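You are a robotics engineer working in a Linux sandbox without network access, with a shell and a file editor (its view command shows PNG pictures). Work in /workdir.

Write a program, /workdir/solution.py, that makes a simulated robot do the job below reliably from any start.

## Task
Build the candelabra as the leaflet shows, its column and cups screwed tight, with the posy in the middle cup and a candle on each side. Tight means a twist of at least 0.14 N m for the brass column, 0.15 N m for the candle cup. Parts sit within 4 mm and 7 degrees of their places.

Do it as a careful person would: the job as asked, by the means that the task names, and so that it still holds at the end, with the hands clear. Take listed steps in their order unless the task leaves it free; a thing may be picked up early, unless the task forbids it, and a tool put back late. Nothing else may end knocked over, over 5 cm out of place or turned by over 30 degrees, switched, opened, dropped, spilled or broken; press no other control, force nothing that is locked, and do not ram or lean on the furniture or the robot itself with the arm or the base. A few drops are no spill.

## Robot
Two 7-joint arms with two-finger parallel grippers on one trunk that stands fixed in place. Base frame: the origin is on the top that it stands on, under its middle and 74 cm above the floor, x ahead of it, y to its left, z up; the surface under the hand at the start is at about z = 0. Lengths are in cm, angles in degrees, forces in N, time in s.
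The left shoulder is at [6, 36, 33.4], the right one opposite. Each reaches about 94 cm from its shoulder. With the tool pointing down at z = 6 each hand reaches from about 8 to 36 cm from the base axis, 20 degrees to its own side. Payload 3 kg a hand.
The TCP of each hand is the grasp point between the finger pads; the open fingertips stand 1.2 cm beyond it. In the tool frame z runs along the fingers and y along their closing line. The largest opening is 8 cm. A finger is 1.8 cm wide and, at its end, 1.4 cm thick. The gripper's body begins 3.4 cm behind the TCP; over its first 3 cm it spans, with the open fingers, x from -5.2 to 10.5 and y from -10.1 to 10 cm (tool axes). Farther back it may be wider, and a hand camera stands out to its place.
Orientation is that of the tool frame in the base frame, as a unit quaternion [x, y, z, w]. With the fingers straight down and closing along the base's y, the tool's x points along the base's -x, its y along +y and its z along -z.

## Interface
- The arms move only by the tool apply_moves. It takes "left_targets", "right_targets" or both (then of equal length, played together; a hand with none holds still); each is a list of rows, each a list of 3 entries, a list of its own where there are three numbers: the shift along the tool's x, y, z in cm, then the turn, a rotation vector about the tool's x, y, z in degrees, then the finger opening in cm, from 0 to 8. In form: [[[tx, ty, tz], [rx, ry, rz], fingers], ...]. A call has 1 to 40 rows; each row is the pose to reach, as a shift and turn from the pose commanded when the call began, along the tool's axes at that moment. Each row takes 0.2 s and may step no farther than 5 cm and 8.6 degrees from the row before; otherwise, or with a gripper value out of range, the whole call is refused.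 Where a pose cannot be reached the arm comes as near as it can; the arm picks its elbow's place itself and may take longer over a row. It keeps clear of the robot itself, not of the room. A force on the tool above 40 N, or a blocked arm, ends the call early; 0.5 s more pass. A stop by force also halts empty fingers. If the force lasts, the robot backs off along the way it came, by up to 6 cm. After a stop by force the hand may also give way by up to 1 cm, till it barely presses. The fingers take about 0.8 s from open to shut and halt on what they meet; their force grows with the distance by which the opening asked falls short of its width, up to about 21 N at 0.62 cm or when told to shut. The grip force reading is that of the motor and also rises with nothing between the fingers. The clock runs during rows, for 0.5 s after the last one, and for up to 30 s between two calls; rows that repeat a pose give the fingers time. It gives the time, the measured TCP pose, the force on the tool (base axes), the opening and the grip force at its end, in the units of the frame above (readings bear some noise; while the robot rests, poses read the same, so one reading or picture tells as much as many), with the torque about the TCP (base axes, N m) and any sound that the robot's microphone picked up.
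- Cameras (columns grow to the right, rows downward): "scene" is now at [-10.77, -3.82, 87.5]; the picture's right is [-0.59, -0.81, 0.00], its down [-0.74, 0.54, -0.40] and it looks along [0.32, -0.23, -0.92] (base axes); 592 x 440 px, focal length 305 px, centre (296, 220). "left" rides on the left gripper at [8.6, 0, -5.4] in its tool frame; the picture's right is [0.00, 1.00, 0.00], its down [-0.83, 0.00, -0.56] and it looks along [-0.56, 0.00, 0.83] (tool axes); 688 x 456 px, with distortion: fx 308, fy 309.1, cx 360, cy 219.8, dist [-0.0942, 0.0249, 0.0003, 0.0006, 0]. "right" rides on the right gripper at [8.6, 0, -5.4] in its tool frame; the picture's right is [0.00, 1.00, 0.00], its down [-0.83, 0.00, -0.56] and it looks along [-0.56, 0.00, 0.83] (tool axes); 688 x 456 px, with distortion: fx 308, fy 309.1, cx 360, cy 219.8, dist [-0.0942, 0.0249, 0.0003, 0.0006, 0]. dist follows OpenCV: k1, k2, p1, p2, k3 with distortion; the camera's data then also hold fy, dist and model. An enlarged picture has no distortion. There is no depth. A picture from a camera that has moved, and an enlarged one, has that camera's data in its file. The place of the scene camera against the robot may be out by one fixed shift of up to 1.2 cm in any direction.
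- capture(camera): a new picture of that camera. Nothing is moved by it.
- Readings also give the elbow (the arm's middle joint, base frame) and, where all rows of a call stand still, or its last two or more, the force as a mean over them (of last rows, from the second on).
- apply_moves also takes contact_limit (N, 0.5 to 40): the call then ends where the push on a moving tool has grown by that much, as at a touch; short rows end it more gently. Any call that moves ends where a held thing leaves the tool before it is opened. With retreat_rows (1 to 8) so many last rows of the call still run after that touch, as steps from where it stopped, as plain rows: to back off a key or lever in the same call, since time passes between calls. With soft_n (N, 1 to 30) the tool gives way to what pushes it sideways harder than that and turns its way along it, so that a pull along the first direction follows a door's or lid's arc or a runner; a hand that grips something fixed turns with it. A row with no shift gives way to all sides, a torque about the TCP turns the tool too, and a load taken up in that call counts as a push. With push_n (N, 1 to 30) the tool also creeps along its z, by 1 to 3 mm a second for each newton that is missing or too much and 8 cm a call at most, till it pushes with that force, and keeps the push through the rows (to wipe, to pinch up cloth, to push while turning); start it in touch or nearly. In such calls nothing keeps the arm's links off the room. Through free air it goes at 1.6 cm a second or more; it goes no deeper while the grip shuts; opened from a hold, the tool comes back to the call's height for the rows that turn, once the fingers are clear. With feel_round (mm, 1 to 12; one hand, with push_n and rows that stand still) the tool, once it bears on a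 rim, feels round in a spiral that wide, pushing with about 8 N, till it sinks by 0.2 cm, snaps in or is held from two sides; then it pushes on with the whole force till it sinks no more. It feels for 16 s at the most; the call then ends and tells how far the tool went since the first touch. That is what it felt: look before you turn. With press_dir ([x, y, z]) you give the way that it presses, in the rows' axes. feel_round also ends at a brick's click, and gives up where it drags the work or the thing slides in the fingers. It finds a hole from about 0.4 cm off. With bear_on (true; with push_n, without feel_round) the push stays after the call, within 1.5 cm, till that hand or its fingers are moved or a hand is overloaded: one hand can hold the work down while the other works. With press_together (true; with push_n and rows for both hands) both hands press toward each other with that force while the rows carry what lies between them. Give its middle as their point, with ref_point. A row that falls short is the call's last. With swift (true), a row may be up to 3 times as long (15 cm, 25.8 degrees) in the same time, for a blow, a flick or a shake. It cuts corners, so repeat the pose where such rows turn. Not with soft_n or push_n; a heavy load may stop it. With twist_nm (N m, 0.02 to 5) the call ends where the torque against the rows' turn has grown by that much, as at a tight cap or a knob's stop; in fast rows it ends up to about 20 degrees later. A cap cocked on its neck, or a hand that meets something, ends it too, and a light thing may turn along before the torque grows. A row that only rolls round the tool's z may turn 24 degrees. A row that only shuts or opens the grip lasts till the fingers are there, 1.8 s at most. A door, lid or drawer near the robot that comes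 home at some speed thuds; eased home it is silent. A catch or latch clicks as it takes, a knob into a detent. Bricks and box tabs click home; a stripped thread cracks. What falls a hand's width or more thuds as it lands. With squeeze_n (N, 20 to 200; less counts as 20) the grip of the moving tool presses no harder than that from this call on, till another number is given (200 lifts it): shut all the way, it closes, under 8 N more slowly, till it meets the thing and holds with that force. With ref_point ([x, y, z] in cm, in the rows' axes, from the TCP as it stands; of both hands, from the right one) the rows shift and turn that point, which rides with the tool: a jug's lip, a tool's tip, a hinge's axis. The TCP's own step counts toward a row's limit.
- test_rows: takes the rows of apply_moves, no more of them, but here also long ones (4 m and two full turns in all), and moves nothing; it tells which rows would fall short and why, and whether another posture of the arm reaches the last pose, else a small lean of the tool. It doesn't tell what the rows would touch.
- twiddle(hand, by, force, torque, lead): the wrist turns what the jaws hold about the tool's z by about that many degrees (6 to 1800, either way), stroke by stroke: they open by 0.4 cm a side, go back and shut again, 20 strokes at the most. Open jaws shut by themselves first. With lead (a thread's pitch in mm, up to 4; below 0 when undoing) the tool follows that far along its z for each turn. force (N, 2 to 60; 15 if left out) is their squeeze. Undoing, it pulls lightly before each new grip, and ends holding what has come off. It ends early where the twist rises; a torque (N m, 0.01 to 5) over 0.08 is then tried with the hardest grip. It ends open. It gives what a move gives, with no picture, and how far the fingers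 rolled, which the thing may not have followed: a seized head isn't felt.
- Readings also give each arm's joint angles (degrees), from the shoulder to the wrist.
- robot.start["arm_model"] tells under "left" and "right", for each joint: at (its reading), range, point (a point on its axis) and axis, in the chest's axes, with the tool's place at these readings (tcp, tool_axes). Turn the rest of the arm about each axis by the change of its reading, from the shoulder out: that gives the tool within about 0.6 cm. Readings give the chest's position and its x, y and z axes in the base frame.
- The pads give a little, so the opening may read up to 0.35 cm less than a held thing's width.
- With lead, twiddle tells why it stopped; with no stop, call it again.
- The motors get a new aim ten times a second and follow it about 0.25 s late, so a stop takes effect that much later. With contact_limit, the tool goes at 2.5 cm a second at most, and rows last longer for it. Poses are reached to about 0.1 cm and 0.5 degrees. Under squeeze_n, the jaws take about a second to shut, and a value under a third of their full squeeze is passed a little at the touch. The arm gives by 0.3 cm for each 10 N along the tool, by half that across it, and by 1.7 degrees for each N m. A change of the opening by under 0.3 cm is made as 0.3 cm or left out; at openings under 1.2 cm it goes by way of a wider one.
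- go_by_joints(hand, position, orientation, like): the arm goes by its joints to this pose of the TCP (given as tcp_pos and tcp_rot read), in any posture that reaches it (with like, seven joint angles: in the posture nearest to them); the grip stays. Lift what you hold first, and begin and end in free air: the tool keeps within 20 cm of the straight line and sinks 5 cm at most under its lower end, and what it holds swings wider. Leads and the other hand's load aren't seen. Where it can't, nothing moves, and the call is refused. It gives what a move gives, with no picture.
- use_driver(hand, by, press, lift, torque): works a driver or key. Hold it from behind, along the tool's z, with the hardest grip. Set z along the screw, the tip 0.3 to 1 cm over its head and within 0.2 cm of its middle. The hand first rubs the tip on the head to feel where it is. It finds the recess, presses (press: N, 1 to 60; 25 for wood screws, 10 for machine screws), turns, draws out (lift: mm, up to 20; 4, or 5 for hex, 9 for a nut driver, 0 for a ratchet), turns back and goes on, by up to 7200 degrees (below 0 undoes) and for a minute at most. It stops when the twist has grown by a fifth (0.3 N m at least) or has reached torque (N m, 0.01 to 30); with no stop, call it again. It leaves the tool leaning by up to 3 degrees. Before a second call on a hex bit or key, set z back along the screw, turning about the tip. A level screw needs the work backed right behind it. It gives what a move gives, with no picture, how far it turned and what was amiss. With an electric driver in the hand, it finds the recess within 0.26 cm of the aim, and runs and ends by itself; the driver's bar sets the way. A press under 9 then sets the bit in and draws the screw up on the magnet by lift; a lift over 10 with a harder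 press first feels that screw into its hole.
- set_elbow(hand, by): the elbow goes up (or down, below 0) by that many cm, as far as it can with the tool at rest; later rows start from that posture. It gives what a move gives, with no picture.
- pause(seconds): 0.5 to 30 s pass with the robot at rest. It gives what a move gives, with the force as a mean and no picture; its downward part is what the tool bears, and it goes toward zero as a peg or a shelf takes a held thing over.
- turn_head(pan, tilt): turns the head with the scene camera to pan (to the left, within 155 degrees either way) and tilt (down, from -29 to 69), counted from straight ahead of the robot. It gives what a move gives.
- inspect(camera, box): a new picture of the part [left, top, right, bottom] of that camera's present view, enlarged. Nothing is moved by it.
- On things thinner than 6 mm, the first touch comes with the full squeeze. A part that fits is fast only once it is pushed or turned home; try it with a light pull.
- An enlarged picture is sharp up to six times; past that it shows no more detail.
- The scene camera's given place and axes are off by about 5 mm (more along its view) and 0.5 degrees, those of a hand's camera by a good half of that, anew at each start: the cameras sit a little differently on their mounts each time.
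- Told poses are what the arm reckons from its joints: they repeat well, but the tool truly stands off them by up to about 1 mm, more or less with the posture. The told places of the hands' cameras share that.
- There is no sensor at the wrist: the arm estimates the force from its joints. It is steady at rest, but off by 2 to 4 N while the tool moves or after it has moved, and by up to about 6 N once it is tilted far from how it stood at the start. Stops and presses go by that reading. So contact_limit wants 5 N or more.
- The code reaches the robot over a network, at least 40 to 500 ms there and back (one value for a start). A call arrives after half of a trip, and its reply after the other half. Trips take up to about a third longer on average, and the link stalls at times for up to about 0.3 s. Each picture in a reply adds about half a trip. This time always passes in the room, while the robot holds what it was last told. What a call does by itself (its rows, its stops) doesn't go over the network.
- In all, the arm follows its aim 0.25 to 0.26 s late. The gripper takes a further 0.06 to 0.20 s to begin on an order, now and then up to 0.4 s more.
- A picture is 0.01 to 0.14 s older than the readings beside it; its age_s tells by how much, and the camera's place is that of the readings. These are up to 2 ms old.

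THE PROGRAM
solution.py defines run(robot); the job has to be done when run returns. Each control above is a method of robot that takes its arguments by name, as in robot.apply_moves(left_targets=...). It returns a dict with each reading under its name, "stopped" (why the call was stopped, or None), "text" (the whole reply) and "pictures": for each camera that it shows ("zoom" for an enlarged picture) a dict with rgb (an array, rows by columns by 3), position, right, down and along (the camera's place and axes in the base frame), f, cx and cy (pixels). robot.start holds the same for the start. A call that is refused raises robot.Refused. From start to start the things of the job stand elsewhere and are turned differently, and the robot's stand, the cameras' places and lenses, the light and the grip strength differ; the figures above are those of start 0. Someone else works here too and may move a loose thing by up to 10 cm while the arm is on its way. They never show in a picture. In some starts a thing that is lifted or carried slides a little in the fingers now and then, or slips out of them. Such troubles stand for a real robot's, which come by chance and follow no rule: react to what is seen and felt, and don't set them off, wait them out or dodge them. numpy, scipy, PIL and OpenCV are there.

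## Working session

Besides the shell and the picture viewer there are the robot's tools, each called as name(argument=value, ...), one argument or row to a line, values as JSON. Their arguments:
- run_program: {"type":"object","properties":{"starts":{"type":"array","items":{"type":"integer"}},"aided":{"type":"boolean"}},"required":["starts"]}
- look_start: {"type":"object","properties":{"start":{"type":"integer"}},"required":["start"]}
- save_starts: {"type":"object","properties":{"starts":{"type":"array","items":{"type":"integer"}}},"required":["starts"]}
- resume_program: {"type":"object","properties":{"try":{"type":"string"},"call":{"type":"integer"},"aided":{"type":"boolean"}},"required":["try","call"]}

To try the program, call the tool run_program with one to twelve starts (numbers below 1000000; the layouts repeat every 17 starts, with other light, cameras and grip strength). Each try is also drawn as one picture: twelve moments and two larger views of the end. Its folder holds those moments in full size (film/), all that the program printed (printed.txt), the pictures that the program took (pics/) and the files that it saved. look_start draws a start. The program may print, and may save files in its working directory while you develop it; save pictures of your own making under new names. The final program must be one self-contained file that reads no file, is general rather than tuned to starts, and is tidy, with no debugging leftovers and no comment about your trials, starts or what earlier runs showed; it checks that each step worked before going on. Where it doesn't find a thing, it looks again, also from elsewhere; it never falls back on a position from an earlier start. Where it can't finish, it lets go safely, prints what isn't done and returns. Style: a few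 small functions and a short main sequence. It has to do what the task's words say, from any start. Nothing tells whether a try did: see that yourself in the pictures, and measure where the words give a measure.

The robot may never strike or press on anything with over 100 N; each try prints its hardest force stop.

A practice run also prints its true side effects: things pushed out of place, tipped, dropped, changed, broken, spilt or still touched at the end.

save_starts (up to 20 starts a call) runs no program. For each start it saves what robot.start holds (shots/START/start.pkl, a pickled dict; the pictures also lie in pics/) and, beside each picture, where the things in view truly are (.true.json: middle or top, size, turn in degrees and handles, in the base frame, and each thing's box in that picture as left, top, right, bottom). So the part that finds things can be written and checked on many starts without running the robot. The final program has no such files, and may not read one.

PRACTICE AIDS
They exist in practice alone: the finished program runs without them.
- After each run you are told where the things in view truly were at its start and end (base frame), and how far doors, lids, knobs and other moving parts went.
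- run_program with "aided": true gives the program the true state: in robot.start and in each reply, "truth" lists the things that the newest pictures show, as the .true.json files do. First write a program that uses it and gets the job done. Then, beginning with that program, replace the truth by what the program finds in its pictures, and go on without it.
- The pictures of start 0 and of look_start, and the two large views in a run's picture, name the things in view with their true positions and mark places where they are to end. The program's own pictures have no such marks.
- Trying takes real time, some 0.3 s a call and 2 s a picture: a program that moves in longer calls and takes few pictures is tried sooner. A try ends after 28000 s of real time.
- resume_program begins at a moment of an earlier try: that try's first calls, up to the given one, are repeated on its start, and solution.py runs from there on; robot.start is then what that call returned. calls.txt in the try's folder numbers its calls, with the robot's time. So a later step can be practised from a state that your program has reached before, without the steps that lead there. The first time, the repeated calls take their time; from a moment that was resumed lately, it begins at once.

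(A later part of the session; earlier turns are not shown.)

```bash
cd /workdir && ls && wc -l src/*.py && cat src/a_geom.py src/c_arm.py src/e_move.py
```

```text
build
dev
pics
py
runs
shots
solution.py
src
start0
   89 src/a_geom.py
  115 src/b_shapes.py
   91 src/c_arm.py
  241 src/d_see.py
  135 src/e_move.py
  187 src/f_plan.py
   49 src/g_look.py
  145 src/h_find.py
   83 src/i_scene.py
  280 src/j_grips.py
  289 src/k_work.py
   77 src/z_main.py
 1781 total
"""Build the candelabra: column, branch, drip dishes, cups, posy and candles. Lengths in cm."""
import functools
import itertools
import math
from dataclasses import dataclass, replace

import cv2
import numpy as np
from scipy import ndimage
from scipy.optimize import least_squares
from scipy.spatial import cKDTree
from scipy.spatial.transform import Rotation

UP = np.array([0.0, 0.0, 1.0])
RANDOM = np.random.default_rng(0)


def trace(*words):  # DEV
    print(*words)  # DEV


class Failed(Exception):
    """A step did not work."""


# ---------------------------------------------------------------- geometry

def norm(v):
    return np.linalg.norm(v, axis=-1)


def unit(v):
    return np.asarray(v, float) / np.maximum(norm(v), 1e-9)[..., None]


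def shift(x=0.0, y=0.0, z=0.0):
    """Translation as a 4 x 4 matrix; arrays give an array of them."""
    T = np.tile(np.eye(4), np.shape(x + y + z) + (1, 1))
    T[..., 0, 3], T[..., 1, 3], T[..., 2, 3] = x, y, z
    return T


def turn(axis, degrees):
    """Rotation about x, y or z as a 4 x 4 matrix; an array of angles gives an array of them."""
    a = np.radians(degrees)
    i, j = {'x': (1, 2), 'y': (2, 0), 'z': (0, 1)}[axis]
    T = np.tile(np.eye(4), np.shape(a) + (1, 1))
    T[..., i, i] = T[..., j, j] = np.cos(a)
    T[..., j, i], T[..., i, j] = np.sin(a), -np.sin(a)
    return T


def nudge(x):
    """The pose for a shift x[:3] and a rotation vector x[3:6] in degrees."""
    T = shift(*x[:3])
    T[:3, :3] = Rotation.from_rotvec(x[3:6], degrees=True).as_matrix()
    return T


def between(A, B):
    """The six numbers that nudge pose A into pose B."""
    D = np.linalg.inv(A) @ B
    return np.r_[D[:3, 3], Rotation.from_matrix(D[:3, :3]).as_rotvec(degrees=True)]


def carry(T, points):
    return points @ np.swapaxes(T[..., :3, :3], -1, -2) + T[..., None, :3, 3]


def angle(a, b):
    return math.degrees(math.acos(np.clip(unit(a) @ unit(b), -1, 1)))


def bearing(v):
    return math.degrees(math.atan2(v[1], v[0]))


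def pointing(origin, z):
    """A pose at origin whose z axis is z, reached by the shortest turn."""
    axis = np.cross(UP, z) if angle(UP, z) < 179 else [1, 0, 0]
    return nudge(np.r_[origin, unit(axis) * angle(UP, z)])


def tool_down(heading, lean=0.0):
    """Fingers down, camera toward the heading; a positive lean raises the camera side."""
    return turn('z', heading) @ turn('x', 180) @ turn('y', lean)


inv = np.linalg.inv


# ---------------------------------------------------------------- the arms' model

def hand_balls(gap):
    """Balls (x, y, z, radius) in the tool frame that fill the gripper."""
    fingers = [(x, s * (gap / 2 + y), z, r) for s in (-1, 1) for x, y, z, r in (
        (-0.3, 0.7, 0.4, 0.7), (0.3, 0.7, 0.4, 0.7), (-0.3, 0.7, -0.4, 0.7), (0.3, 0.7, -0.4, 0.7),
        (0, 1.5, -1.6, 1.0), (0, 1.8, -2.9, 1.2))]
    fingers += [(x, s * (gap / 2 + y), 0.9, 0.15) for s in (-1, 1) for x in (-0.75, 0.75) for y in (0.15, 1.1)]
    palm = [(0, y, -5.7, 2.3) for y in np.linspace(-8.2, 8.2, 9)]
    back = [(0, y, -8.3, 2.7) for y in np.linspace(-7.6, 7.6, 5)]
    fittings = [(8.9, y, -6.6, 2.2) for y in (-0.7, 0.7)] + [(5.5, 0, -8.2, 1.5)]
    fittings += [(-4.1, y, z, 1.6) for y in (-1, 1) for z in (-5.4, -7.7)]
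    wrist = [(0, 0, z, 5.0) for z in (-14.5, -19.5, -24.5)]
    return np.array(fingers + palm + back + fittings + wrist, float)


class Chain:
    """Forward and closed-form inverse kinematics of one arm, with the sizes that the robot tells."""

    RADII = np.array([6.5, 6.5, 6.0, 6.0, 5.8, 5.2, 4.2, 4.2, 5.0, 5.2])

    def __init__(self, start, name):
        model = start['arm_model'][name]
        p = np.array(model['point'])
        self.shoulder = p[1] @ np.array(start['chest axes']) + start['chest position']
        self.sign = np.array([np.sign(model['axis'][0][2]), 1] * 4)[:7]
        self.low, self.high = np.sort(np.array(model['range']) * self.sign[:, None], axis=1).T
        crank = norm(p[3] - p[2])
        self.upper = np.array([crank, 0, norm(p[2] - p[1])])
        self.fore = np.array([-crank, 0, math.sqrt(norm(p[4] - p[3]) ** 2 - crank ** 2)])
        x, y, z = (model['tcp'] - p[5]) @ np.array(model['tool_axes']).T
        self.tip = shift(-math.hypot(x, y), 0, z)

    def frames(self, q):
        """Poses of the upper arm, the forearm (at the wrist) and the tool."""
        q = np.moveaxis(q, -1, 0)
        upper = shift(*self.shoulder) @ turn('z', q[0]) @ turn('y', q[1]) @ turn('z', q[2])
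        fore = upper @ shift(*self.upper) @ turn('y', q[3]) @ shift(*self.fore) @ turn('z', q[4])
        return upper, fore, fore @ turn('y', q[5]) @ self.tip @ turn('z', q[6])

    def balls(self, q):
        """Middles of the balls (RADII) that fill the links from the upper arm to the wrist."""
        upper, fore, _ = self.frames(q)
        a = np.array([(0, 0, 14), (0, 0, 24), self.upper + (0, 5, 0), self.upper - (0, 5, 0)])
        b = np.array([(0, 0, -32), (0, 0, -24), (0, 5, -16), (0, 8, -8), (0, 7.5, 0), (0, 0, 0)])
        return np.concatenate([carry(upper, a), carry(fore, b)], axis=-2)

    def solve(self, poses, step=5.0):
        """All postures for the poses, over a sweep of the last joint: (index of the pose, joints)."""
        sweep = np.arange(self.low[6] + 4, self.high[6] - 3, step)
        index, q7 = np.repeat(np.arange(len(poses)), len(sweep)), np.tile(sweep, len(poses))
        wrist = poses[index] @ turn('z', -q7) @ inv(self.tip)
        reach, y6 = wrist[:, :3, 3] - self.shoulder, wrist[:, :3, 1]
        a, b, u = norm(self.upper), norm(self.fore), unit(reach)
        bend = (norm(reach) ** 2 - a * a - b * b) / (2 * a * b)
        q4 = np.degrees(np.arccos(bend.clip(-1, 1))) + bearing(self.upper[[2, 0]]) - bearing(self.fore[[2, 0]])
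        v = self.upper + turn('y', q4)[:, :3, :3] @ self.fore
        droop = np.degrees(np.arctan2(v[:, 0], v[:, 2]))
        along = (u * y6).sum(1)
        side = y6 - along[:, None] * u
        c = -along / np.tan(np.radians(q4 - droop)) / np.maximum(norm(side), 1e-9)
        k = np.flatnonzero((abs(bend) < 1) & (abs(c) < 1))
        k, way = np.tile(k, 2), np.repeat([1, -1], len(k))
        e = c[k, None] * unit(side[k]) + (way * np.sqrt(1 - c[k] ** 2))[:, None] * np.cross(u[k], unit(side[k]))
        R = np.stack([e, np.cross(u[k], e), u[k]], -1) @ turn('y', -droop[k])[:, :3, :3]
        W = np.swapaxes(R @ turn('y', q4[k])[:, :3, :3], 1, 2) @ wrist[k, :3, :3]
        q = np.degrees([np.arctan2(R[:, 1, 2], R[:, 0, 2]), np.arccos(R[:, 2, 2].clip(-1, 1)),
                        np.arctan2(R[:, 2, 1], -R[:, 2, 0]), np.radians(q4[k]), np.arctan2(-W[:, 0, 1], W[:, 1, 1]),
                        np.arctan2(-W[:, 2, 0], W[:, 2, 2]), np.radians(q7[k])]).T
        flipped = q * [1, -1, 1, 1, 1, 1, 1] - np.sign(q) * [180, 0, 180, 0, 0, 0, 0]
        q, index = np.vstack([q, flipped]), np.tile(index[k], 2)
        good = self.slack(q).min(1) > 1.5
        return index[good], q[good]

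    def slack(self, q):
        return np.minimum(q - self.low, self.high - q)

    def follow(self, q, poses):
        """The joints that reach the poses from postures q by the least motion, and how far they miss."""
        for _ in range(7):
            tools = self.frames(q[:, None] + np.vstack([np.zeros(7), 0.1 * np.eye(7)]))[2]
            rows = (tools[..., :3, :] * [20, 20, 20, 1]).reshape(len(q), 8, 12)
            miss = (poses[:, :3] * [20, 20, 20, 1]).reshape(-1, 12) - rows[:, 0]
            J = (rows[:, 1:] - rows[:, :1]) / 0.1
            damping = 1e-4 + 0.3 * np.exp(-self.slack(q) / 1.5)
            normal = J @ np.swapaxes(J, 1, 2) + damping[..., None] * np.eye(7)
            q = q + np.linalg.solve(normal, J @ miss[..., None])[..., 0].clip(-15, 15)
            q = q.clip(self.low + 0.5, self.high - 0.5)
        return q, norm(miss)


# ---------------------------------------------------------------- the robot

class Rig:
    """The robot with its latest readings."""

    def __init__(self, robot):
        self.robot, self.now = robot, dict(robot.start)
        self.arms = [Arm(self, 'left'), Arm(self, 'right')]

    def call(self, control, **arguments):
        try:
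            reply = getattr(self.robot, control)(**arguments)
        except self.robot.Refused as refusal:
            raise Failed(f'{control} was refused: {refusal}')
        self.now.update(reply)
        log_call(control, arguments, reply)  # DEV
        return reply


class Arm:
    """One arm: its readings, its camera and its simple moves. Poses are 4 x 4, in the base frame."""

    def __init__(self, rig, name):
        self.rig, self.name, self.chain = rig, name, Chain(rig.robot.start, name)
        self.side = np.sign(self.chain.shoulder[1])
        self.aim, self.opening, self.strayed = self.measured, 8.0, False
        self.load = None  # the Thing in the fingers, posed in the tool frame
        self.lens, self.mount, self.cast = rig.robot.start['pictures'][name], MOUNT, (0.0, 0.0)

    @property
    def other(self):
        return next(arm for arm in self.rig.arms if arm is not self)

    def reading(self, what):
        return np.array(self.rig.now[f'{self.name}_{what}'], float)

    @property
    def measured(self):
        turned = Rotation.from_quat(self.reading('tcp_rot')).as_rotvec(degrees=True)
        return nudge(np.r_[self.reading('tcp_pos'), turned])

    @property
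    def pose(self):
        """The aim where the tool has reached it, as that is free of the readings' noise."""
        lag = between(self.aim, self.measured)
        return self.aim if norm(lag[:3]) < 0.15 and norm(lag[3:]) < 0.5 else self.measured

    @property
    def joints(self):
        return self.reading('joint angles') * self.chain.sign

    @property
    def gap(self):
        return float(self.reading('finger_gap'))

    def rows(self, steps):
        return {f'{self.name}_targets': [[list(map(float, x[:3])), list(map(float, x[3:])), self.opening] for x in steps]}

    def play(self, steps, **options):
        """Play rows given as six-number nudges from the present aim; gives the reason of a stop, or None."""
        stop = self.rig.call('apply_moves', **self.rows(steps), **options)['stopped']
        lag = between(self.measured, self.aim @ nudge(steps[-1]))
        astray = bool(stop) or 'push_n' in options or norm(lag[:3]) > 1.0 or norm(lag[3:]) > 4
        freed = self.strayed and norm(steps[-1][:3]) > 1.5
        self.aim = self.measured if astray or freed else self.aim @ nudge(steps[-1])
        self.strayed = astray or self.strayed and not freed
        return stop

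    def steps_to(self, pose, pace=3.0):
        x = between(self.aim, pose)
        count = min(40, 1 + int(max(norm(x[:3]) / pace, norm(x[3:]) / 8.0)))
        return [x * (i + 1) / count for i in range(count)]

    def line(self, pose, pace=3.0, **options):
        """Go straight to the pose, at pace cm a row."""
        return self.play(self.steps_to(pose, pace), **options)

    def through(self, poses, **options):
        """Go through a dense row of poses."""
        steps = np.array([between(self.aim, pose) for pose in poses])
        moves = np.diff(steps, axis=0, prepend=0)
        stride = max(1, int(1 / max(norm(moves[:, :3]).max() / 3, norm(moves[:, 3:]).max() / 7, 0.05)))
        return self.play(steps[::-stride][::-1], **options)

    def grip(self, opening, **options):
        self.opening = min(float(opening), 8.0)
        return self.play([np.zeros(6)], **options)

    def swing(self, q):
        """Go by the joints to the posture q."""
        pose = self.chain.frames(q)[2]
        stop = self.rig.call('go_by_joints', hand=self.name, position=pose[:3, 3].tolist(),
                             orientation=Rotation.from_matrix(pose[:3, :3]).as_quat().tolist(),
                             like=(q * self.chain.sign).tolist())['stopped']
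        self.aim, self.strayed = self.measured if stop else pose, bool(stop)
        return stop

    def view(self, data, pose, load):
        """The camera's picture with the tool at the pose; the fingers and the load cover their parts of it."""
        picture = Picture(data, pose @ self.mount, self.cast)
        if load:
            picture.covered = cv2.dilate(picture.paint([carry(pose, piece) for piece in load.pieces]), np.ones((15, 15)))
        picture.paint([carry(pose, piece) for piece in finger_pieces(self.gap)], picture.covered)
        return picture

    def picture(self, points=None, past_load=True):
        """A picture of the hand camera, enlarged round the points if there are any."""
        if points is None:
            data = self.rig.call('capture', camera=self.name)['pictures'][self.name]
        else:
            box = frame_for(Picture(self.lens, self.pose @ self.mount), points)
            data = self.rig.call('inspect', camera=self.name, box=box)['pictures']['zoom']
        return self.view(data, self.pose, past_load and self.load)

    def calibrate(self):
        """Find the camera's true mount and its colour cast from the open, grey fingers."""
        pads = [carry(self.pose, piece) for piece in finger_pieces(self.gap)[::2]]
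        pictures = [self.picture()] + [self.picture(np.vstack([pad + 0.5, pad - 0.5])) for pad in pads]
        for picture in pictures:
            picture.covered[:] = 0
        self.mount, quality = true_mount(pictures, self.gap)
        trace(self.name, 'mount', between(MOUNT, self.mount).round(2), round(quality, 2))
        grey = np.vstack([np.linspace((0.9, s * 5.25, -0.8), (0.9, s * 5.9, -3), 20) for s in (-1, 1)])
        self.cast = [np.median(lookup(tint, pictures[0].project(grey))) for tint in (pictures[0].red, pictures[0].yellow)]


def frame_for(view, points):
    """The box, of the picture's own proportions, that holds the points with a margin."""
    u = view.project(np.asarray(points, float)).clip(0, view.size)
    share = np.clip((1.12 * np.ptp(u, axis=0) / view.size).max(), 1 / 6, 1)
    size = np.round(share * view.size)
    corner = np.round((u.min(0) + u.max(0) - size) / 2).clip(0, view.size - size)
    return [int(v) for v in np.r_[corner, corner + size]]
```

```bash
cd /workdir && cat src/f_plan.py src/g_look.py
```

```text
# ---------------------------------------------------------------- planning

MAST = np.array([(-0.4, 0, z, 2.2) for z in range(11, 80, 2)] + [(-6, 0, 88, 11)])
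MAST_FOOT = lathe([(5.2, 0), (5.2, 3.5), (4.4, 3.6), (4.4, 5.5), (2.8, 5.6), (2.8, 8.7)]) + [
    block(18.6, 4.5, 2)[0] + (-1.8, 0, 8.7)]


def base_balls(arm):
    """Balls that fill the arm's base, with the berth that the robot keeps from it."""
    return np.array([(0, 0, 3, 9.8), (0, 0, 7, 9.8), (0, 0, 11.5, 9.8), (-8, -3, 2, 7.5), (-8, 3, 2, 7.5),
                     (0, 0, 19, 7.0), (0, 0, 26, 7.2), (0, 0, 33.4, 9.0)]) + np.r_[arm.chain.shoulder[:2], 0, 0]


def arm_balls(arm, q):
    """Balls that fill the arm and its hand in the posture q."""
    hand = hand_balls(arm.gap)
    shoulder = carry(shift(*arm.chain.shoulder) @ turn('z', q[0]), np.array([(0, -6.5, 0), (0, 6.5, 0)]))
    return np.vstack([np.column_stack([arm.chain.balls(q), Chain.RADII + 1]), base_balls(arm),
                      np.column_stack([shoulder, [8.0, 8.0]]),
                      np.column_stack([carry(arm.chain.frames(q)[2], hand[:, :3]), hand[:, 3]])])


def rest_posture(arm, spot):
    """A high posture in which the arm, with its wide shoulder, is out of the way of work at the spot."""
    away = spot[:2] - arm.chain.shoulder[:2]
    swung = 90 if norm(away) > 34 else (arm.side * bearing(away) + 20) % 180 - 20
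    return np.array([arm.side * min(swung, 140), -38, 0, 135, 0, 92, -45.0])


def gap_to(balls, middles, radii):
    """The gap between each of the balls (middles, radii) and the nearest of the given ones, up to 8."""
    gaps = np.full(middles.shape[:-1], 8.0)
    if middles.size:
        points = middles.reshape(-1, 3)
        outside = norm(balls[:, :3] - balls[:, :3].clip(points.min(0), points.max(0))) - balls[:, 3]
        square = (middles ** 2).sum(-1)
        for ball in balls[outside < 8 + radii.max()]:
            apart = np.sqrt(abs(square - middles @ (2 * ball[:3]) + ball[:3] @ ball[:3]))
            gaps = np.minimum(gaps, apart - ball[3] - radii)
    return gaps


def least(costs, groups, count):
    """The indices of the so many least costs in each group."""
    order = np.lexsort([costs, groups])
    return order[np.arange(len(order)) - np.searchsorted(groups[order], groups[order]) < count]


@dataclass(eq=False)
class Plan:
    cost: float
    option: int
    poses: np.ndarray
    joints: np.ndarray
    opening: float
    steadying: tuple = None  # the cup that the other hand is to hold, and that hand's plan


class Space:
    """What one arm has to keep clear of. Ease is clearance in units of the least that each piece needs.

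    Without an opening, the hand is taken as it is now, with its load.
    """

    def __init__(self, arm, obstacles, opening=None, margin=0.0, other=None):
        self.arm, self.chain = arm, arm.chain
        self.tree = cKDTree(obstacles, balanced_tree=False, compact_nodes=True)
        self.opening = arm.gap if opening is None else opening
        self.balls = hand_balls(self.opening)
        self.need = np.interp(-self.balls[:, 2], [1, 3, 6, 15], [0.12, 0.3, 0.45, 1.0]) + margin
        if opening is None and arm.load:
            load = thinned(arm.load.cloud, 1.2)
            self.balls = np.vstack([self.balls, np.column_stack([load, np.full(len(load), 0.3)])])
            self.need = np.r_[self.need, np.full(len(load), 0.2 + margin)]
        self.robot = np.vstack([MAST, arm_balls(arm.other, arm.other.joints if other is None else other)])
        self.base, self.margin = base_balls(arm) - (0, 0, 0, 0.9), margin

    def room(self, middles, radii):
        nearest = self.tree.query(middles, eps=0.02, distance_upper_bound=12)[0]
        return np.minimum(nearest, middles[..., 2]) - radii

    def hand_ease(self, poses):
        middles, radii = carry(poses, self.balls[:, :3]), self.balls[:, 3]
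        body = gap_to(np.vstack([self.robot, self.base]), middles, radii) / (1.0 + self.margin)
        return np.minimum(self.room(middles, radii) / self.need, body).min(-1)

    def link_ease(self, q):
        middles, radii = self.chain.balls(q), Chain.RADII
        own = gap_to(self.base, middles[..., 5:, :], radii[5:]).min(-1)
        others = np.minimum(self.room(middles[..., 4:, :], radii[4:]).min(-1),
                            gap_to(self.robot, middles, radii).min(-1))
        return np.minimum(own / 1.0, others / (1.3 + self.margin))

    def ease(self, q):
        return np.minimum(self.hand_ease(self.chain.frames(q)[2]), self.link_ease(q))

    def strain(self, q):
        """How awkward postures are: near their limits, stretched, with the wrist turned over or the elbow low."""
        near = (np.array([1, 1, 1, 1, 1, 1, 0.7]) * 6 / (self.chain.slack(q) + 2)).sum(1)
        elbow = self.chain.balls(q)[:, 2:4, 2].mean(1)
        return near + 2 * ramp(-q[:, 3], -55, -30) + 2 * ramp(-q[:, 5], -5, 20) + 2 * ramp(-elbow, -58, -20)

    def plans(self, options, costs=0.0, groups=None):
        """For each group of options the best that can be done. An option is a row of tool poses joined by straight
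        moves, the tightest one first. Gives {group: Plan}."""
        groups = np.zeros(len(options), int) if groups is None else groups
        ease = self.hand_ease(options[:, 0])
        ease[ease >= 1] = self.hand_ease(options[ease >= 1]).min(1)
        costs = costs + 2.5 / np.clip(ease, 0.5, 8)
        clear = np.flatnonzero(ease >= 1)
        index, q = self.chain.solve(options[clear, 0], 8.0)
        if not len(q):
            return {}
        index = clear[index]
        cost = costs[index] + self.strain(q) + 0.001 * abs(q - self.arm.joints).sum(1)
        cost += 3.0 / np.clip(self.link_ease(q), 0.05, 5)
        best = least(cost, index, 4)
        best = best[least(cost[best], groups[index[best]], max(16, 200 // (groups.max() + 1)))]
        index, cost, path, good = index[best], cost[best], [q[best]], np.ones(len(best), bool)
        for step in range(1, options.shape[1]):
            q, miss = self.chain.follow(path[-1], options[index, step])
            good &= (miss < 0.1) & (abs(q - path[-1]).max(1) < 60)
            cost += 0.7 * self.strain(q) / (options.shape[1] - 1)
            path.append(q)
        path = np.stack(path, 1)
        good &= self.link_ease(path).min(1) >= 1
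        return {groups[index[k]]: Plan(cost[k], index[k], options[index[k]], path[k], self.opening)
                for k in np.argsort(-cost) if good[k]}

    def exits(self, q):
        """Rows of postures that lead from q into the open: upward, or back along the fingers and then upward."""
        def moved(q, by):
            for _ in range(3):
                q = self.chain.follow(q[None], (shift(*by / 3) @ self.chain.frames(q)[2])[None])[0][0]
            return q

        backs = [moved(q, -back * self.chain.frames(q)[2][:3, 2]) for back in (5, 11)]
        return [[q]] + [[q, moved(q, by * UP)] for by in (8, 16, 26)] + [[q, b, moved(b, 14 * UP)] for b in backs]

    def route(self, start, goal):
        """Postures from start to goal between which the joints can go straight, or None."""
        ends = np.minimum(self.ease(np.array([start, goal])) - 0.03, 1.0)

        def clear(way):
            legs = [np.linspace(a, b, 2 + int(abs(b - a).max() / 3)) for a, b in zip(way, way[1:])]
            q = np.vstack(legs)
            tool = self.chain.frames(q)[2][:, :3, 3]
            need = np.minimum(ends[0] + norm(tool - tool[0]) / 15, ends[1] + norm(tool - tool[-1]) / 15).clip(None, 1)
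            return (self.ease(q[::4]) >= need[::4]).all() and (self.ease(q) >= need).all()

        starts, goals = self.exits(start), self.exits(goal)
        pairs = sorted(itertools.product(range(len(starts)), repeat=2), key=sum)
        for i, j in pairs:
            if clear(starts[i] + goals[j][::-1]):
                return starts[i] + goals[j][::-1]
        for attempt in range(400):
            i, j = pairs[RANDOM.integers(len(pairs))]
            via = (starts[i][-1] + goals[j][-1]) / 2 + RANDOM.normal(0, 12 + attempt / 8, 7)
            way = starts[i] + [via.clip(self.chain.low + 4, self.chain.high - 4)] + goals[j][::-1]
            if clear(way):
                return way


def hop(arm, goal):
    """Go straight by the joints, in pieces short enough for the arm to keep to the posture asked."""
    count = math.ceil((abs(goal - arm.joints) / [45, 35, 45, 45, 50, 50, 85]).max())
    for q in np.linspace(arm.joints, goal, count + 1)[1:]:
        try:
            stop = arm.swing(q)
        except Failed as why:
            trace('refused', arm.name, arm.joints.round(), q.round(), arm.other.joints.round(), why)
            stop = arm.through(arm.chain.frames(np.linspace(arm.joints, q, 40))[2][1:])
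        if stop or norm(between(arm.measured, arm.chain.frames(q)[2])[:3]) > 1.5:
            raise Failed(f'the {arm.name} arm was held up on its way: {stop or "out of reach"}')


def go(arm, goal, obstacles):
    """Bring the arm to the posture along a clear route, with the widest berth that can be had."""
    for margin in (1.5, 0.8, 0.2):
        route = Space(arm, obstacles, margin=margin).route(arm.joints, goal)
        if route:
            for q in route[1:]:
                hop(arm, q)
            return
    raise Failed(f'no clear way for the {arm.name} arm')


# ---------------------------------------------------------------- finding things

def lattice(*axes):
    return np.stack(np.meshgrid(*axes, indexing='ij'), -1).reshape(-1, len(axes))


HEADINGS = np.arange(0, 360, 15.0)
FIXTURES = np.vstack([filled(MAST_FOOT), lattice([68.0], np.arange(-90, 90, 2), np.arange(20, 90, 2)),
                      lattice(np.arange(-30, 70, 2), [-88.0, 88.0], np.arange(0, 90, 2))])
UNSEEN = np.vstack([lattice(np.arange(-20, 70, 2), np.arange(-90, 90, 2), [28.0]), FIXTURES])
LOOKOUTS = [(56, 18, 20), (33, 4, 0), (14, 15, 0), (37, 36, 0), (18, 60, 0)]  # x, y, tilt toward the robot


def hide_robot(picture, rig, arm):
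    """Mark the pixels in which the arms and the mast may show."""
    own = np.column_stack([arm.chain.balls(arm.joints), Chain.RADII])
    balls = np.vstack([MAST, own, arm_balls(arm.other, arm.other.joints)[:10]]
                      + [base_balls(a) - (0, 0, 0, 1.5) for a in rig.arms])
    rows, columns = picture.covered.shape
    rays = unit(picture.ray(lattice(np.arange(0, rows, 4), np.arange(0, columns, 4))[:, ::-1] + 1.5))
    middles = balls[:, :3] - picture.pose[:3, 3]
    along = rays @ middles.T
    hit = ((along > balls[:, 3]) & ((middles ** 2).sum(1) - along ** 2 < balls[:, 3] ** 2)).any(1)
    picture.paint([piece for piece in MAST_FOOT if picture.depth(piece).min() > 1], picture.covered)
    picture.covered |= np.kron(hit.reshape(-(-rows // 4), -1), np.ones((4, 4), np.uint8))[:rows, :columns]


def rest(arm, obstacles, spot=np.zeros(2)):
    q = rest_posture(arm, spot)
    if abs(q - arm.joints).max() > 22:
        go(arm, q, obstacles)


def overview(rig, height):
    """Pictures straight down on the whole work top from both hands."""
    pictures = []
    for arm in rig.arms:
        rest(arm.other, UNSEEN)
        for x, y, tilt in LOOKOUTS:
            poses = shift(x, arm.side * y, height) @ turn('y', tilt) @ tool_down(HEADINGS, 30) @ shift(*-MOUNT[:3, 3])
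            plans = Space(arm, UNSEEN, margin=1.0).plans(poses[:, None], 1.5 * abs(np.sin(np.radians(HEADINGS))))
            if plans:
                go(arm, plans[0].joints[0], UNSEEN)
                pictures.append(arm.picture())
                hide_robot(pictures[-1], rig, arm)
    dump_survey(pictures)  # DEV
    return pictures
```

```bash
cd /workdir && cat src/i_scene.py src/j_grips.py
```

```text
# ---------------------------------------------------------------- the work top

LEVELS = {FOOT: 0.0, COLUMN: BOSS_Z, BRANCH: BOSS_Z + COLUMN.height - PEG}
LEVELS[SEAT_TOP], LEVELS[DISH] = LEVELS[BRANCH], LEVELS[BRANCH] + SEAT_Z
LEVELS[CUP] = LEVELS[DISH] + 0.25
LEVELS[CANDLE] = LEVELS[POSY] = LEVELS[CUP] + CUP_FLOOR
LEFT, MIDDLE, RIGHT = -ARM_X, 0.0, ARM_X
STEPS = [(FOOT, MIDDLE), (COLUMN, MIDDLE), (BRANCH, MIDDLE), (DISH, MIDDLE), (DISH, LEFT), (DISH, RIGHT),
         (CUP, LEFT), (CUP, RIGHT), (CUP, MIDDLE), (POSY, MIDDLE), (CANDLE, LEFT), (CANDLE, RIGHT)]


@dataclass(eq=False)
class Scene:
    """What is known of the top. site: the candelabra's place, with x along the branch; built: its steps so far."""
    rig: Rig
    clutter: np.ndarray = None
    stands: list = ()
    loose: list = ()
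    built: list = ()
    site: np.ndarray = None
    held: 'Move' = None  # the move whose thing is in a hand
    misses: tuple = ()  # the arms and grips with which the present step has failed
    slack: tuple = ()  # the steps whose part is on its thread, but was not felt to get tight

    def place(self, step):
        return Thing(step[0], self.site @ shift(step[1], 0, LEVELS[step[0]]))

    def note(self, x, point):
        """Correct the site by a point that was seen on the upright line through the stud at x."""
        if x:
            self.site = self.site @ turn('z', bearing(carry(inv(self.site), point[None])[0] / x))
        else:
            self.site = shift(*(point - self.site[:3, 3])[:2]) @ self.site

    @property
    def due(self):
        return [step for step in STEPS if step not in self.built]

    @property
    def things(self):
        return [*self.stands, *self.loose, *map(self.place, self.built)]

    def obstacles(self, without=None):
        return np.vstack([FIXTURES, self.clutter] + [thing.cloud for thing in self.things if thing is not without])


def find_site(scene, hulls, pictures):
    """Find anew where the foot stands and how the branch is turned."""
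    foot, quality = search(FOOT, scene.site, pictures, [0.3, 0.3, 0, 0, 0, 0])
    if quality < 0.35:
        foot = next(iter(find([FOOT], hulls, pictures, scene.stands)), Thing(FOOT, foot)).pose
    scene.site = shift(*foot[:2, 3]) @ turn('z', bearing(scene.site[:, 0]))
    if (BRANCH, MIDDLE) in scene.built:
        sites = scene.site @ turn('z', np.arange(-90, 90, 2))
        scene.site = max(sites, key=lambda site: colour_share(Thing(BRANCH, site @ shift(z=LEVELS[BRANCH])), pictures))


def still_there(scene, step, pictures):
    """Whether a built part is seen in its place. Those that are held by a thread, or lie under one, are trusted."""
    if step[0] not in (DISH, CANDLE, POSY) or step[0] is DISH and (CUP, step[1]) in scene.built:
        return True
    pose = refine(step[0], scene.place(step).pose, pictures, [0.3, 0.3, 0.2, 2, 2, 0])[0]
    trace('there', step[0].name, step[1], colour_share(Thing(step[0], pose), pictures))
    return colour_share(Thing(step[0], pose), pictures) > 0.5


def survey(scene, height=50):
    """Look over the whole top and note where everything is."""
    pictures = overview(scene.rig, height)
    hulls = colour_hulls(pictures)
    scene.stands, scene.loose = find(STANDS, hulls, pictures, []), []
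    if scene.built:
        find_site(scene, hulls, pictures)
        scene.built = [step for step in scene.built if still_there(scene, step, pictures)]
    wanted = [shape for shape, _ in scene.due]
    if scene.held:
        wanted.remove(scene.held.thing.shape)
    for shape in dict.fromkeys(KIT):
        scene.loose += find([shape] * wanted.count(shape), hulls, pictures, scene.things)
    scene.clutter = clutter_in(pictures, scene.things)
    trace('survey', scene.rig.now['t'], [(t.shape.name, *t.middle.round(1).tolist(), round(t.tilt)) for t in scene.loose])


# ---------------------------------------------------------------- choosing grips, ways and the site

@dataclass(eq=False)
class Grip:
    pads: np.ndarray  # the tool's pose in the part's frame, were it not drawn back
    back: float
    width: float
    cost: float = 0.0
    fits: bool = False  # whether the part can be put in its place with it

    @property
    def pose(self):
        return self.pads @ shift(z=-self.back)


def grips(z, width, leans, back=0.0, cost=0.0, fits=False, spin=0):
    """Grips across the part's axis at the height z, with the fingers leaning either way from that axis."""
    return [Grip(shift(z=z) @ tool_down(spin, lean), back, width, cost + back + abs(lean) / 90, fits)
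            for lean in sorted({*leans, *np.negative(leans)})]


GRIPS = {
    FOOT: grips(3.25, 3.0, [0, 10], fits=True),
    COLUMN: grips(6.0, 2.6, [0], fits=True) + grips(5.9, 2.6, [20, 60, 75, 90, 110], 0.2)
    + grips(5.9, 2.6, [42, 52], 0.5) + grips(2.8, 2.6, [65, 90, 120], 0.4, 1.0),
    BRANCH: grips(4.3, 1.8, [0, 15], fits=True) + grips(5.95, 2.4, [0, 20, 50, 65, 80, 95], 0.5, 0.5, True, 90)
    + grips(2.5, 2.5, [60, 75, 90, 105, 120], 0.2, 1.0, spin=90),
    DISH: grips(1.0, 5.2, [0, 15], fits=True) + grips(0.9, 5.2, [0, 25, 35, 45], 0.55, 0.3, True)
    + grips(0.6, 5.2, [135, 145], 0.6),
    CUP: grips(2.5, 2.9, [0], fits=True) + grips(2.3, 2.9, [15, 70, 90, 110], 0.2)
    + grips(2.3, 2.9, [30, 42, 52], 0.55) + grips(1.9, 2.9, [135, 160], 0.5),
    CANDLE: grips(9.6, 2.1, [0, 20, 40], fits=True) + grips(7.5, 2.1, [60, 75, 90, 110], 0.4, 0.3, True),
    POSY: grips(3.9, 2.1, [62, 75, 85, 95], 0.4, fits=True) + grips(3.5, 2.1, [52, 115], 0.55, 1.0),
}
STEADYING = grips(2.4, 2.9, [45, 60, 75, 90], 0.3)  # round an outer cup
ROLLS = {COLUMN: 45, DISH: 30, CUP: 45}  # how far a part is turned either way over its place
HOVER, RISE, SPARE = 6.0, 4.0, 1.2


def keys_for(scene, grips):
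    return list(itertools.product(scene.rig.arms, grips))


def spun(thing):
    """The poses in which the thing looks as it does now."""
    return thing.pose @ turn('z', HEADINGS if thing.shape.round else [0, 180])


def round_grips(tools, rise):
    """The poses that go with each grip: itself, half drawn back, drawn back and raised."""
    return [tools, tools @ shift(z=-HOVER / 2), tools @ shift(z=-HOVER), shift(z=rise) @ tools]


def ways(keys, poses, obstacles, rise, roll=0, other=None):
    """How a part can be taken from one of the poses or left there: {(arm, grip): Plan} for the keys that work.

    roll: how far the part has to turn either way. other: the other arm's posture, if it is not at rest.
    """
    found = {}
    for arm, width in dict.fromkeys((arm, grip.width) for arm, grip in keys):
        some = [grip for user, grip in keys if user is arm and grip.width == width]
        parts, held = np.tile(poses, (len(some), 1, 1)), np.repeat([grip.pose for grip in some], len(poses), 0)
        path = round_grips(parts @ held, rise)
        path += [parts @ turn('z', share * roll) @ held for share in (0.5, 1, 0.5, 0, -0.5, -1) if roll]
        posture = rest_posture(arm.other, poses[0, :3, 3]) if other is None else other
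        costs = 4 * abs(path[0][:, 2, 1]) + 1.5 * (abs(parts[:, 2, 2] - 0.97) < 0.02)
        plans = Space(arm, obstacles, width + SPARE, other=posture).plans(
            np.stack(path, 1), costs, np.arange(len(parts)) // len(poses))
        found.update({(arm, some[group]): plan for group, plan in plans.items()})
    return found


def tight_ways(scene, thing, arm, rise, skew):
    """Fingertip grips, varied at random toward the most room. They meet the thing askew by up to so many degrees."""
    some, back = GRIPS[thing.shape], 0.65
    space = Space(arm, scene.obstacles(), max(grip.width for grip in some) + 0.7 + skew / 13, margin=-0.06,
                  other=rest_posture(arm.other, thing.middle))
    which, u = np.repeat(np.arange(len(some)), 100), RANDOM.uniform(-1, 1, (100 * len(some), 4))
    for spread in (0.4, 0.25, 0.15, 0.08, 0.04):
        spin = 200 * u[:, 0] if thing.shape.round else 180 * (u[:, 0] > 0)
        pads = np.array([grip.pads for grip in some])[which] @ turn('y', 12 * u[:, 1]) @ shift(0.25 * u[:, 2])
        tools = thing.pose @ turn('z', spin) @ pads
        tools[:, :3, :3] = (turn('z', skew * u[:, 3]) @ tools)[:, :3, :3]
        options = np.stack(round_grips(tools @ shift(z=-back), rise), 1)
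        ease = space.hand_ease(options[:, 0])
        ease[ease > 0] = space.hand_ease(options[ease > 0]).min(1)
        best = least(-ease, which, 5)
        groups, which, u = which[best], np.repeat(which[best], 8), np.repeat(u[best], 8, 0)
        u = (u + RANDOM.normal(0, spread, u.shape) * [0.15, 1, 1, 1] * (np.arange(len(u)) % 8 > 0)[:, None]).clip(-1, 1)
    return {(arm, Grip(pads[best[plan.option]], back, some[group].width)): plan
            for group, plan in space.plans(options[best], 0.0, groups).items()}


def ways_out(scene, thing):
    """The ways to take a loose thing; the plain ones if there are any."""
    rise = 2.8 if thing.shape in (BRANCH, CANDLE) and thing.tilt < 30 and thing.pose[2, 3] > 0.4 else 0.7
    found = ways(keys_for(scene, GRIPS[thing.shape]), spun(thing), scene.obstacles(), rise)
    for skew in (0, 15, 30) if 45 < thing.tilt < 135 else (0,):
        found = found or {key: plan for arm in scene.rig.arms
                          for key, plan in tight_ways(scene, thing, arm, rise, skew).items()}
    return found


def ways_in(scene, step, obstacles):
    """The ways to put a part in its place. For the middle cup, the other hand has to steady the branch."""
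    shape, place = step[0], scene.place(step)
    keys = keys_for(scene, [grip for grip in GRIPS[shape] if grip.fits])
    poses = spun(place)
    if step != (CUP, MIDDLE):
        return ways(keys, poses, obstacles, RISE, ROLLS.get(shape, 0))
    found, spins = {}, turn('z', np.r_[-45:46:15, 135:226:15])
    for cup in (scene.place((CUP, LEFT)), scene.place((CUP, RIGHT))):
        for (helper, _), hold in ways(keys_for(scene, STEADYING), cup.pose @ spins, obstacles, 0.5).items():
            mine = [key for key in keys if key[0] is helper.other]
            for key, plan in ways(mine, poses, obstacles, RISE, ROLLS[CUP], other=hold.joints[0]).items():
                plan.cost, plan.steadying = plan.cost + hold.cost, (cup, hold)
                found[key] = min(plan, found.get(key, plan), key=lambda p: p.cost)
    return found


def open_spots(obstacles, count):
    """Spots on the bare top with the most room round them."""
    spots = lattice(np.arange(10, 44, 1.5), np.arange(-66, 66, 1.5))
    low = cKDTree(obstacles[:, :2]).query(spots)[0]
    tall = cKDTree(obstacles[obstacles[:, 2] > 5, :2]).query(spots)[0]
    score = np.minimum(low, 8) + 0.5 * np.minimum(tall, norm(abs(spots) - [6, 36]) - 10).clip(None, 14)
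    score -= 0.03 * norm(spots - [26, 0])
    for _ in range(count):
        spot = spots[np.argmax(score)]
        score[norm(spots - spot) < 8] = -np.inf
        yield spot


def stations(shape, obstacles, upright):
    """Places where the shape can be put down for a new grip, each as the poses that lead to the same rest."""
    tree = cKDTree(obstacles[:, :2])
    for spot in open_spots(obstacles, 6):
        if upright:
            slants = [turn('y', slant) for slant in ((0, 12, -12) if shape is CUP else (0,))]
            options = [np.vstack([shift(*spot) @ turn('z', HEADINGS) @ slant @ shape.rested(0) for slant in slants])]
        else:
            laid = [Thing(shape, shift(*spot) @ turn('z', way) @ shape.rested(shape.lying)) for way in range(0, 360, 45)]
            options = map(spun, laid)
        for poses in options:
            if tree.query(carry(poses[0], shape.cloud[::3])[:, :2])[0].min() > 1.0:
                yield shift(z=0.3) @ poses


@dataclass(eq=False)
class Move:
    cost: float
    thing: Thing
    arm: Arm
    grip: Grip
    take: Plan
    leave: Plan
    step: tuple = None  # none if the thing is only put down for a new grip


def moves(thing, here, there, step=None):
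    """The moves between two places, given the ways at each."""
    return [Move(plan.cost + there[key].cost + key[1].cost, thing, *key, plan, there[key], step)
            for key, plan in here.items() if key in there]


def cheapest(options):
    return min(options, key=lambda option: option.cost)


def regrip(scene, thing, here, there):
    """A move to a station from which the thing can go to its place, or else to one with more ways than it has."""
    shape, obstacles, found, roomy = thing.shape, scene.obstacles(thing), [], []
    for upright in [True] * (shape in (COLUMN, CUP, DISH)) + [False] * (shape is not FOOT):
        for poses in stations(shape, obstacles, upright):
            first = moves(thing, here, ways(list(here), poses, obstacles, 2.0))
            onward = ways(keys_for(scene, GRIPS[shape]), shift(z=-0.3) @ poses, obstacles, 1.0) if first else {}
            if moves(thing, onward, there):
                found.append(cheapest(first))
                found[-1].cost += cheapest(moves(thing, onward, there)).cost
            elif first and not upright:
                roomy.append(cheapest(first))
                roomy[-1].cost -= 0.3 * len(onward)
            if len(found) > 2 or len(roomy) > 12:
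                break
        if found:
            return found
    return roomy


def lay_aside(scene):
    """A move that puts the held thing anywhere on the bare top."""
    held, obstacles = scene.held, scene.obstacles()
    here = {(held.arm, held.grip): held.take}
    for upright in (True, False):
        for poses in stations(held.thing.shape, obstacles, upright):
            for move in moves(held.thing, here, ways(list(here), poses, obstacles, 2.0)):
                return move
    raise Failed(f'no room for the {held.thing.shape.name}')


def next_move(scene):
    """The best move toward the next step; the candles may go before the posy."""
    held, steps = scene.held, scene.due[:2 if scene.due[0][0] is POSY else 1]
    if held and all(step[0] is not held.thing.shape for step in steps):
        return lay_aside(scene)
    for step in steps:
        things = [thing for thing in ([held.thing] if held else scene.loose) if thing.shape is step[0]]
        there = ways_in(scene, step, scene.obstacles(things[0] if len(things) == 1 else None))
        there = {key: plan for key, plan in there.items() if scene.misses.count(key) < 2} or there
        heres = {thing: {(held.arm, held.grip): held.take} if held else ways_out(scene, thing)
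                 for thing in things if there}
        for key, plan in itertools.chain(*(here.items() for here in heres.values())):
            plan.cost += sum(1.0 * (miss[0] is key[0]) + 2.0 * (miss == key) for miss in scene.misses)
        options = [move for thing, here in heres.items() for move in moves(thing, here, there, step)]
        for thing, here in heres.items():
            options = options or (regrip(scene, thing, here, there) if here else [])
        if options:
            return cheapest(options)
    name = scene.due[0][0].name
    raise Failed(f'no way to bring a {name} to its place' if things else f'no {name} is seen')


def promising_sites(scene, foot):
    """Places and headings for the candelabra, the roomiest first; the foot is best left where it stands."""
    obstacles = scene.obstacles(foot)
    spots = lattice(np.arange(10, 44, 1.5), np.arange(-48, 48, 1.5))
    bare = (cKDTree(obstacles[:, :2]).query(spots)[0] > 6.2) & (norm(spots - foot.middle[:2]) > 3)
    spots = np.vstack([foot.middle[:2], spots[bare]])
    sites = np.array([shift(*spot) @ turn('z', HEADINGS[:12]) for spot in spots]).reshape(-1, 4, 4)
    studs = carry(sites, np.array([(x, 0, 0) for x in (MIDDLE, LEFT, RIGHT)]))[..., :2]
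    tall = np.minimum(cKDTree(np.vstack([obstacles[obstacles[:, 2] > 16, :2], [(1.5, 0)]])).query(studs)[0],
                      norm(abs(studs) - [6, 36]) - 16)
    score = tall.min(1).clip(None, 13) + 0.15 * tall.clip(None, 22).sum(1) + 3 * (np.arange(len(sites)) < 12)
    for thing in scene.loose:
        if thing.shape not in (FOOT, COLUMN, BRANCH):
            score += 0.3 * norm(studs - thing.middle[:2]).min(1).clip(None, 15)
    for _ in range(12):
        best = np.argmax(score)
        yield sites[best]
        score -= 2 * (norm(studs - studs[best]).max(1) < 6)
        score[best] = -np.inf


def rehearse(scene):
    """How many steps can be planned from the scene on; none if a cup can't be screwed on."""
    for count, step in enumerate(STEPS):
        if step[0] is CUP and not ways_in(scene, step, replace(scene, loose=[], built=STEPS[:count]).obstacles()):
            return 0
    if scene.held:
        spot = next(open_spots(scene.obstacles(), 1))
        scene.loose, scene.held = [*scene.loose, Thing(scene.held.thing.shape, shift(*spot))], None
    while scene.due:
        try:
            move = next_move(scene)
        except Failed as why:
            trace('   rehearsal:', why)
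            break
        scene.loose = [thing for thing in scene.loose if thing is not move.thing]
        scene.built = [*scene.built, move.step or next(step for step in scene.due if step[0] is move.thing.shape)]
    return len(scene.built)


def choose_site(scene):
    """Settle where the candelabra is built: at the first site where all steps can be planned."""
    foot = next((thing for thing in scene.loose if thing.shape is FOOT), None)
    if foot is None:
        raise Failed('no foot is seen')
    tried = []
    for site in promising_sites(scene, foot):
        stays = norm(site[:2, 3] - foot.middle[:2]) < 0.1
        loose = [thing for thing in scene.loose if not (stays and thing is foot)]
        trial = replace(scene, site=site, loose=loose, built=STEPS[:int(stays)])
        tried.append((rehearse(replace(trial)), -len(tried), trial))
        trace('site', site[:2, 3].round(1), round(bearing(site[:, 0])), 'stays' * int(stays), tried[-1][0])
        if tried[-1][0] == len(STEPS) or sum(count > 0 for count, *_ in tried) > 2:
            break
    best = max(tried)[2]
    scene.site, scene.loose, scene.built = best.site, best.loose, best.built
```

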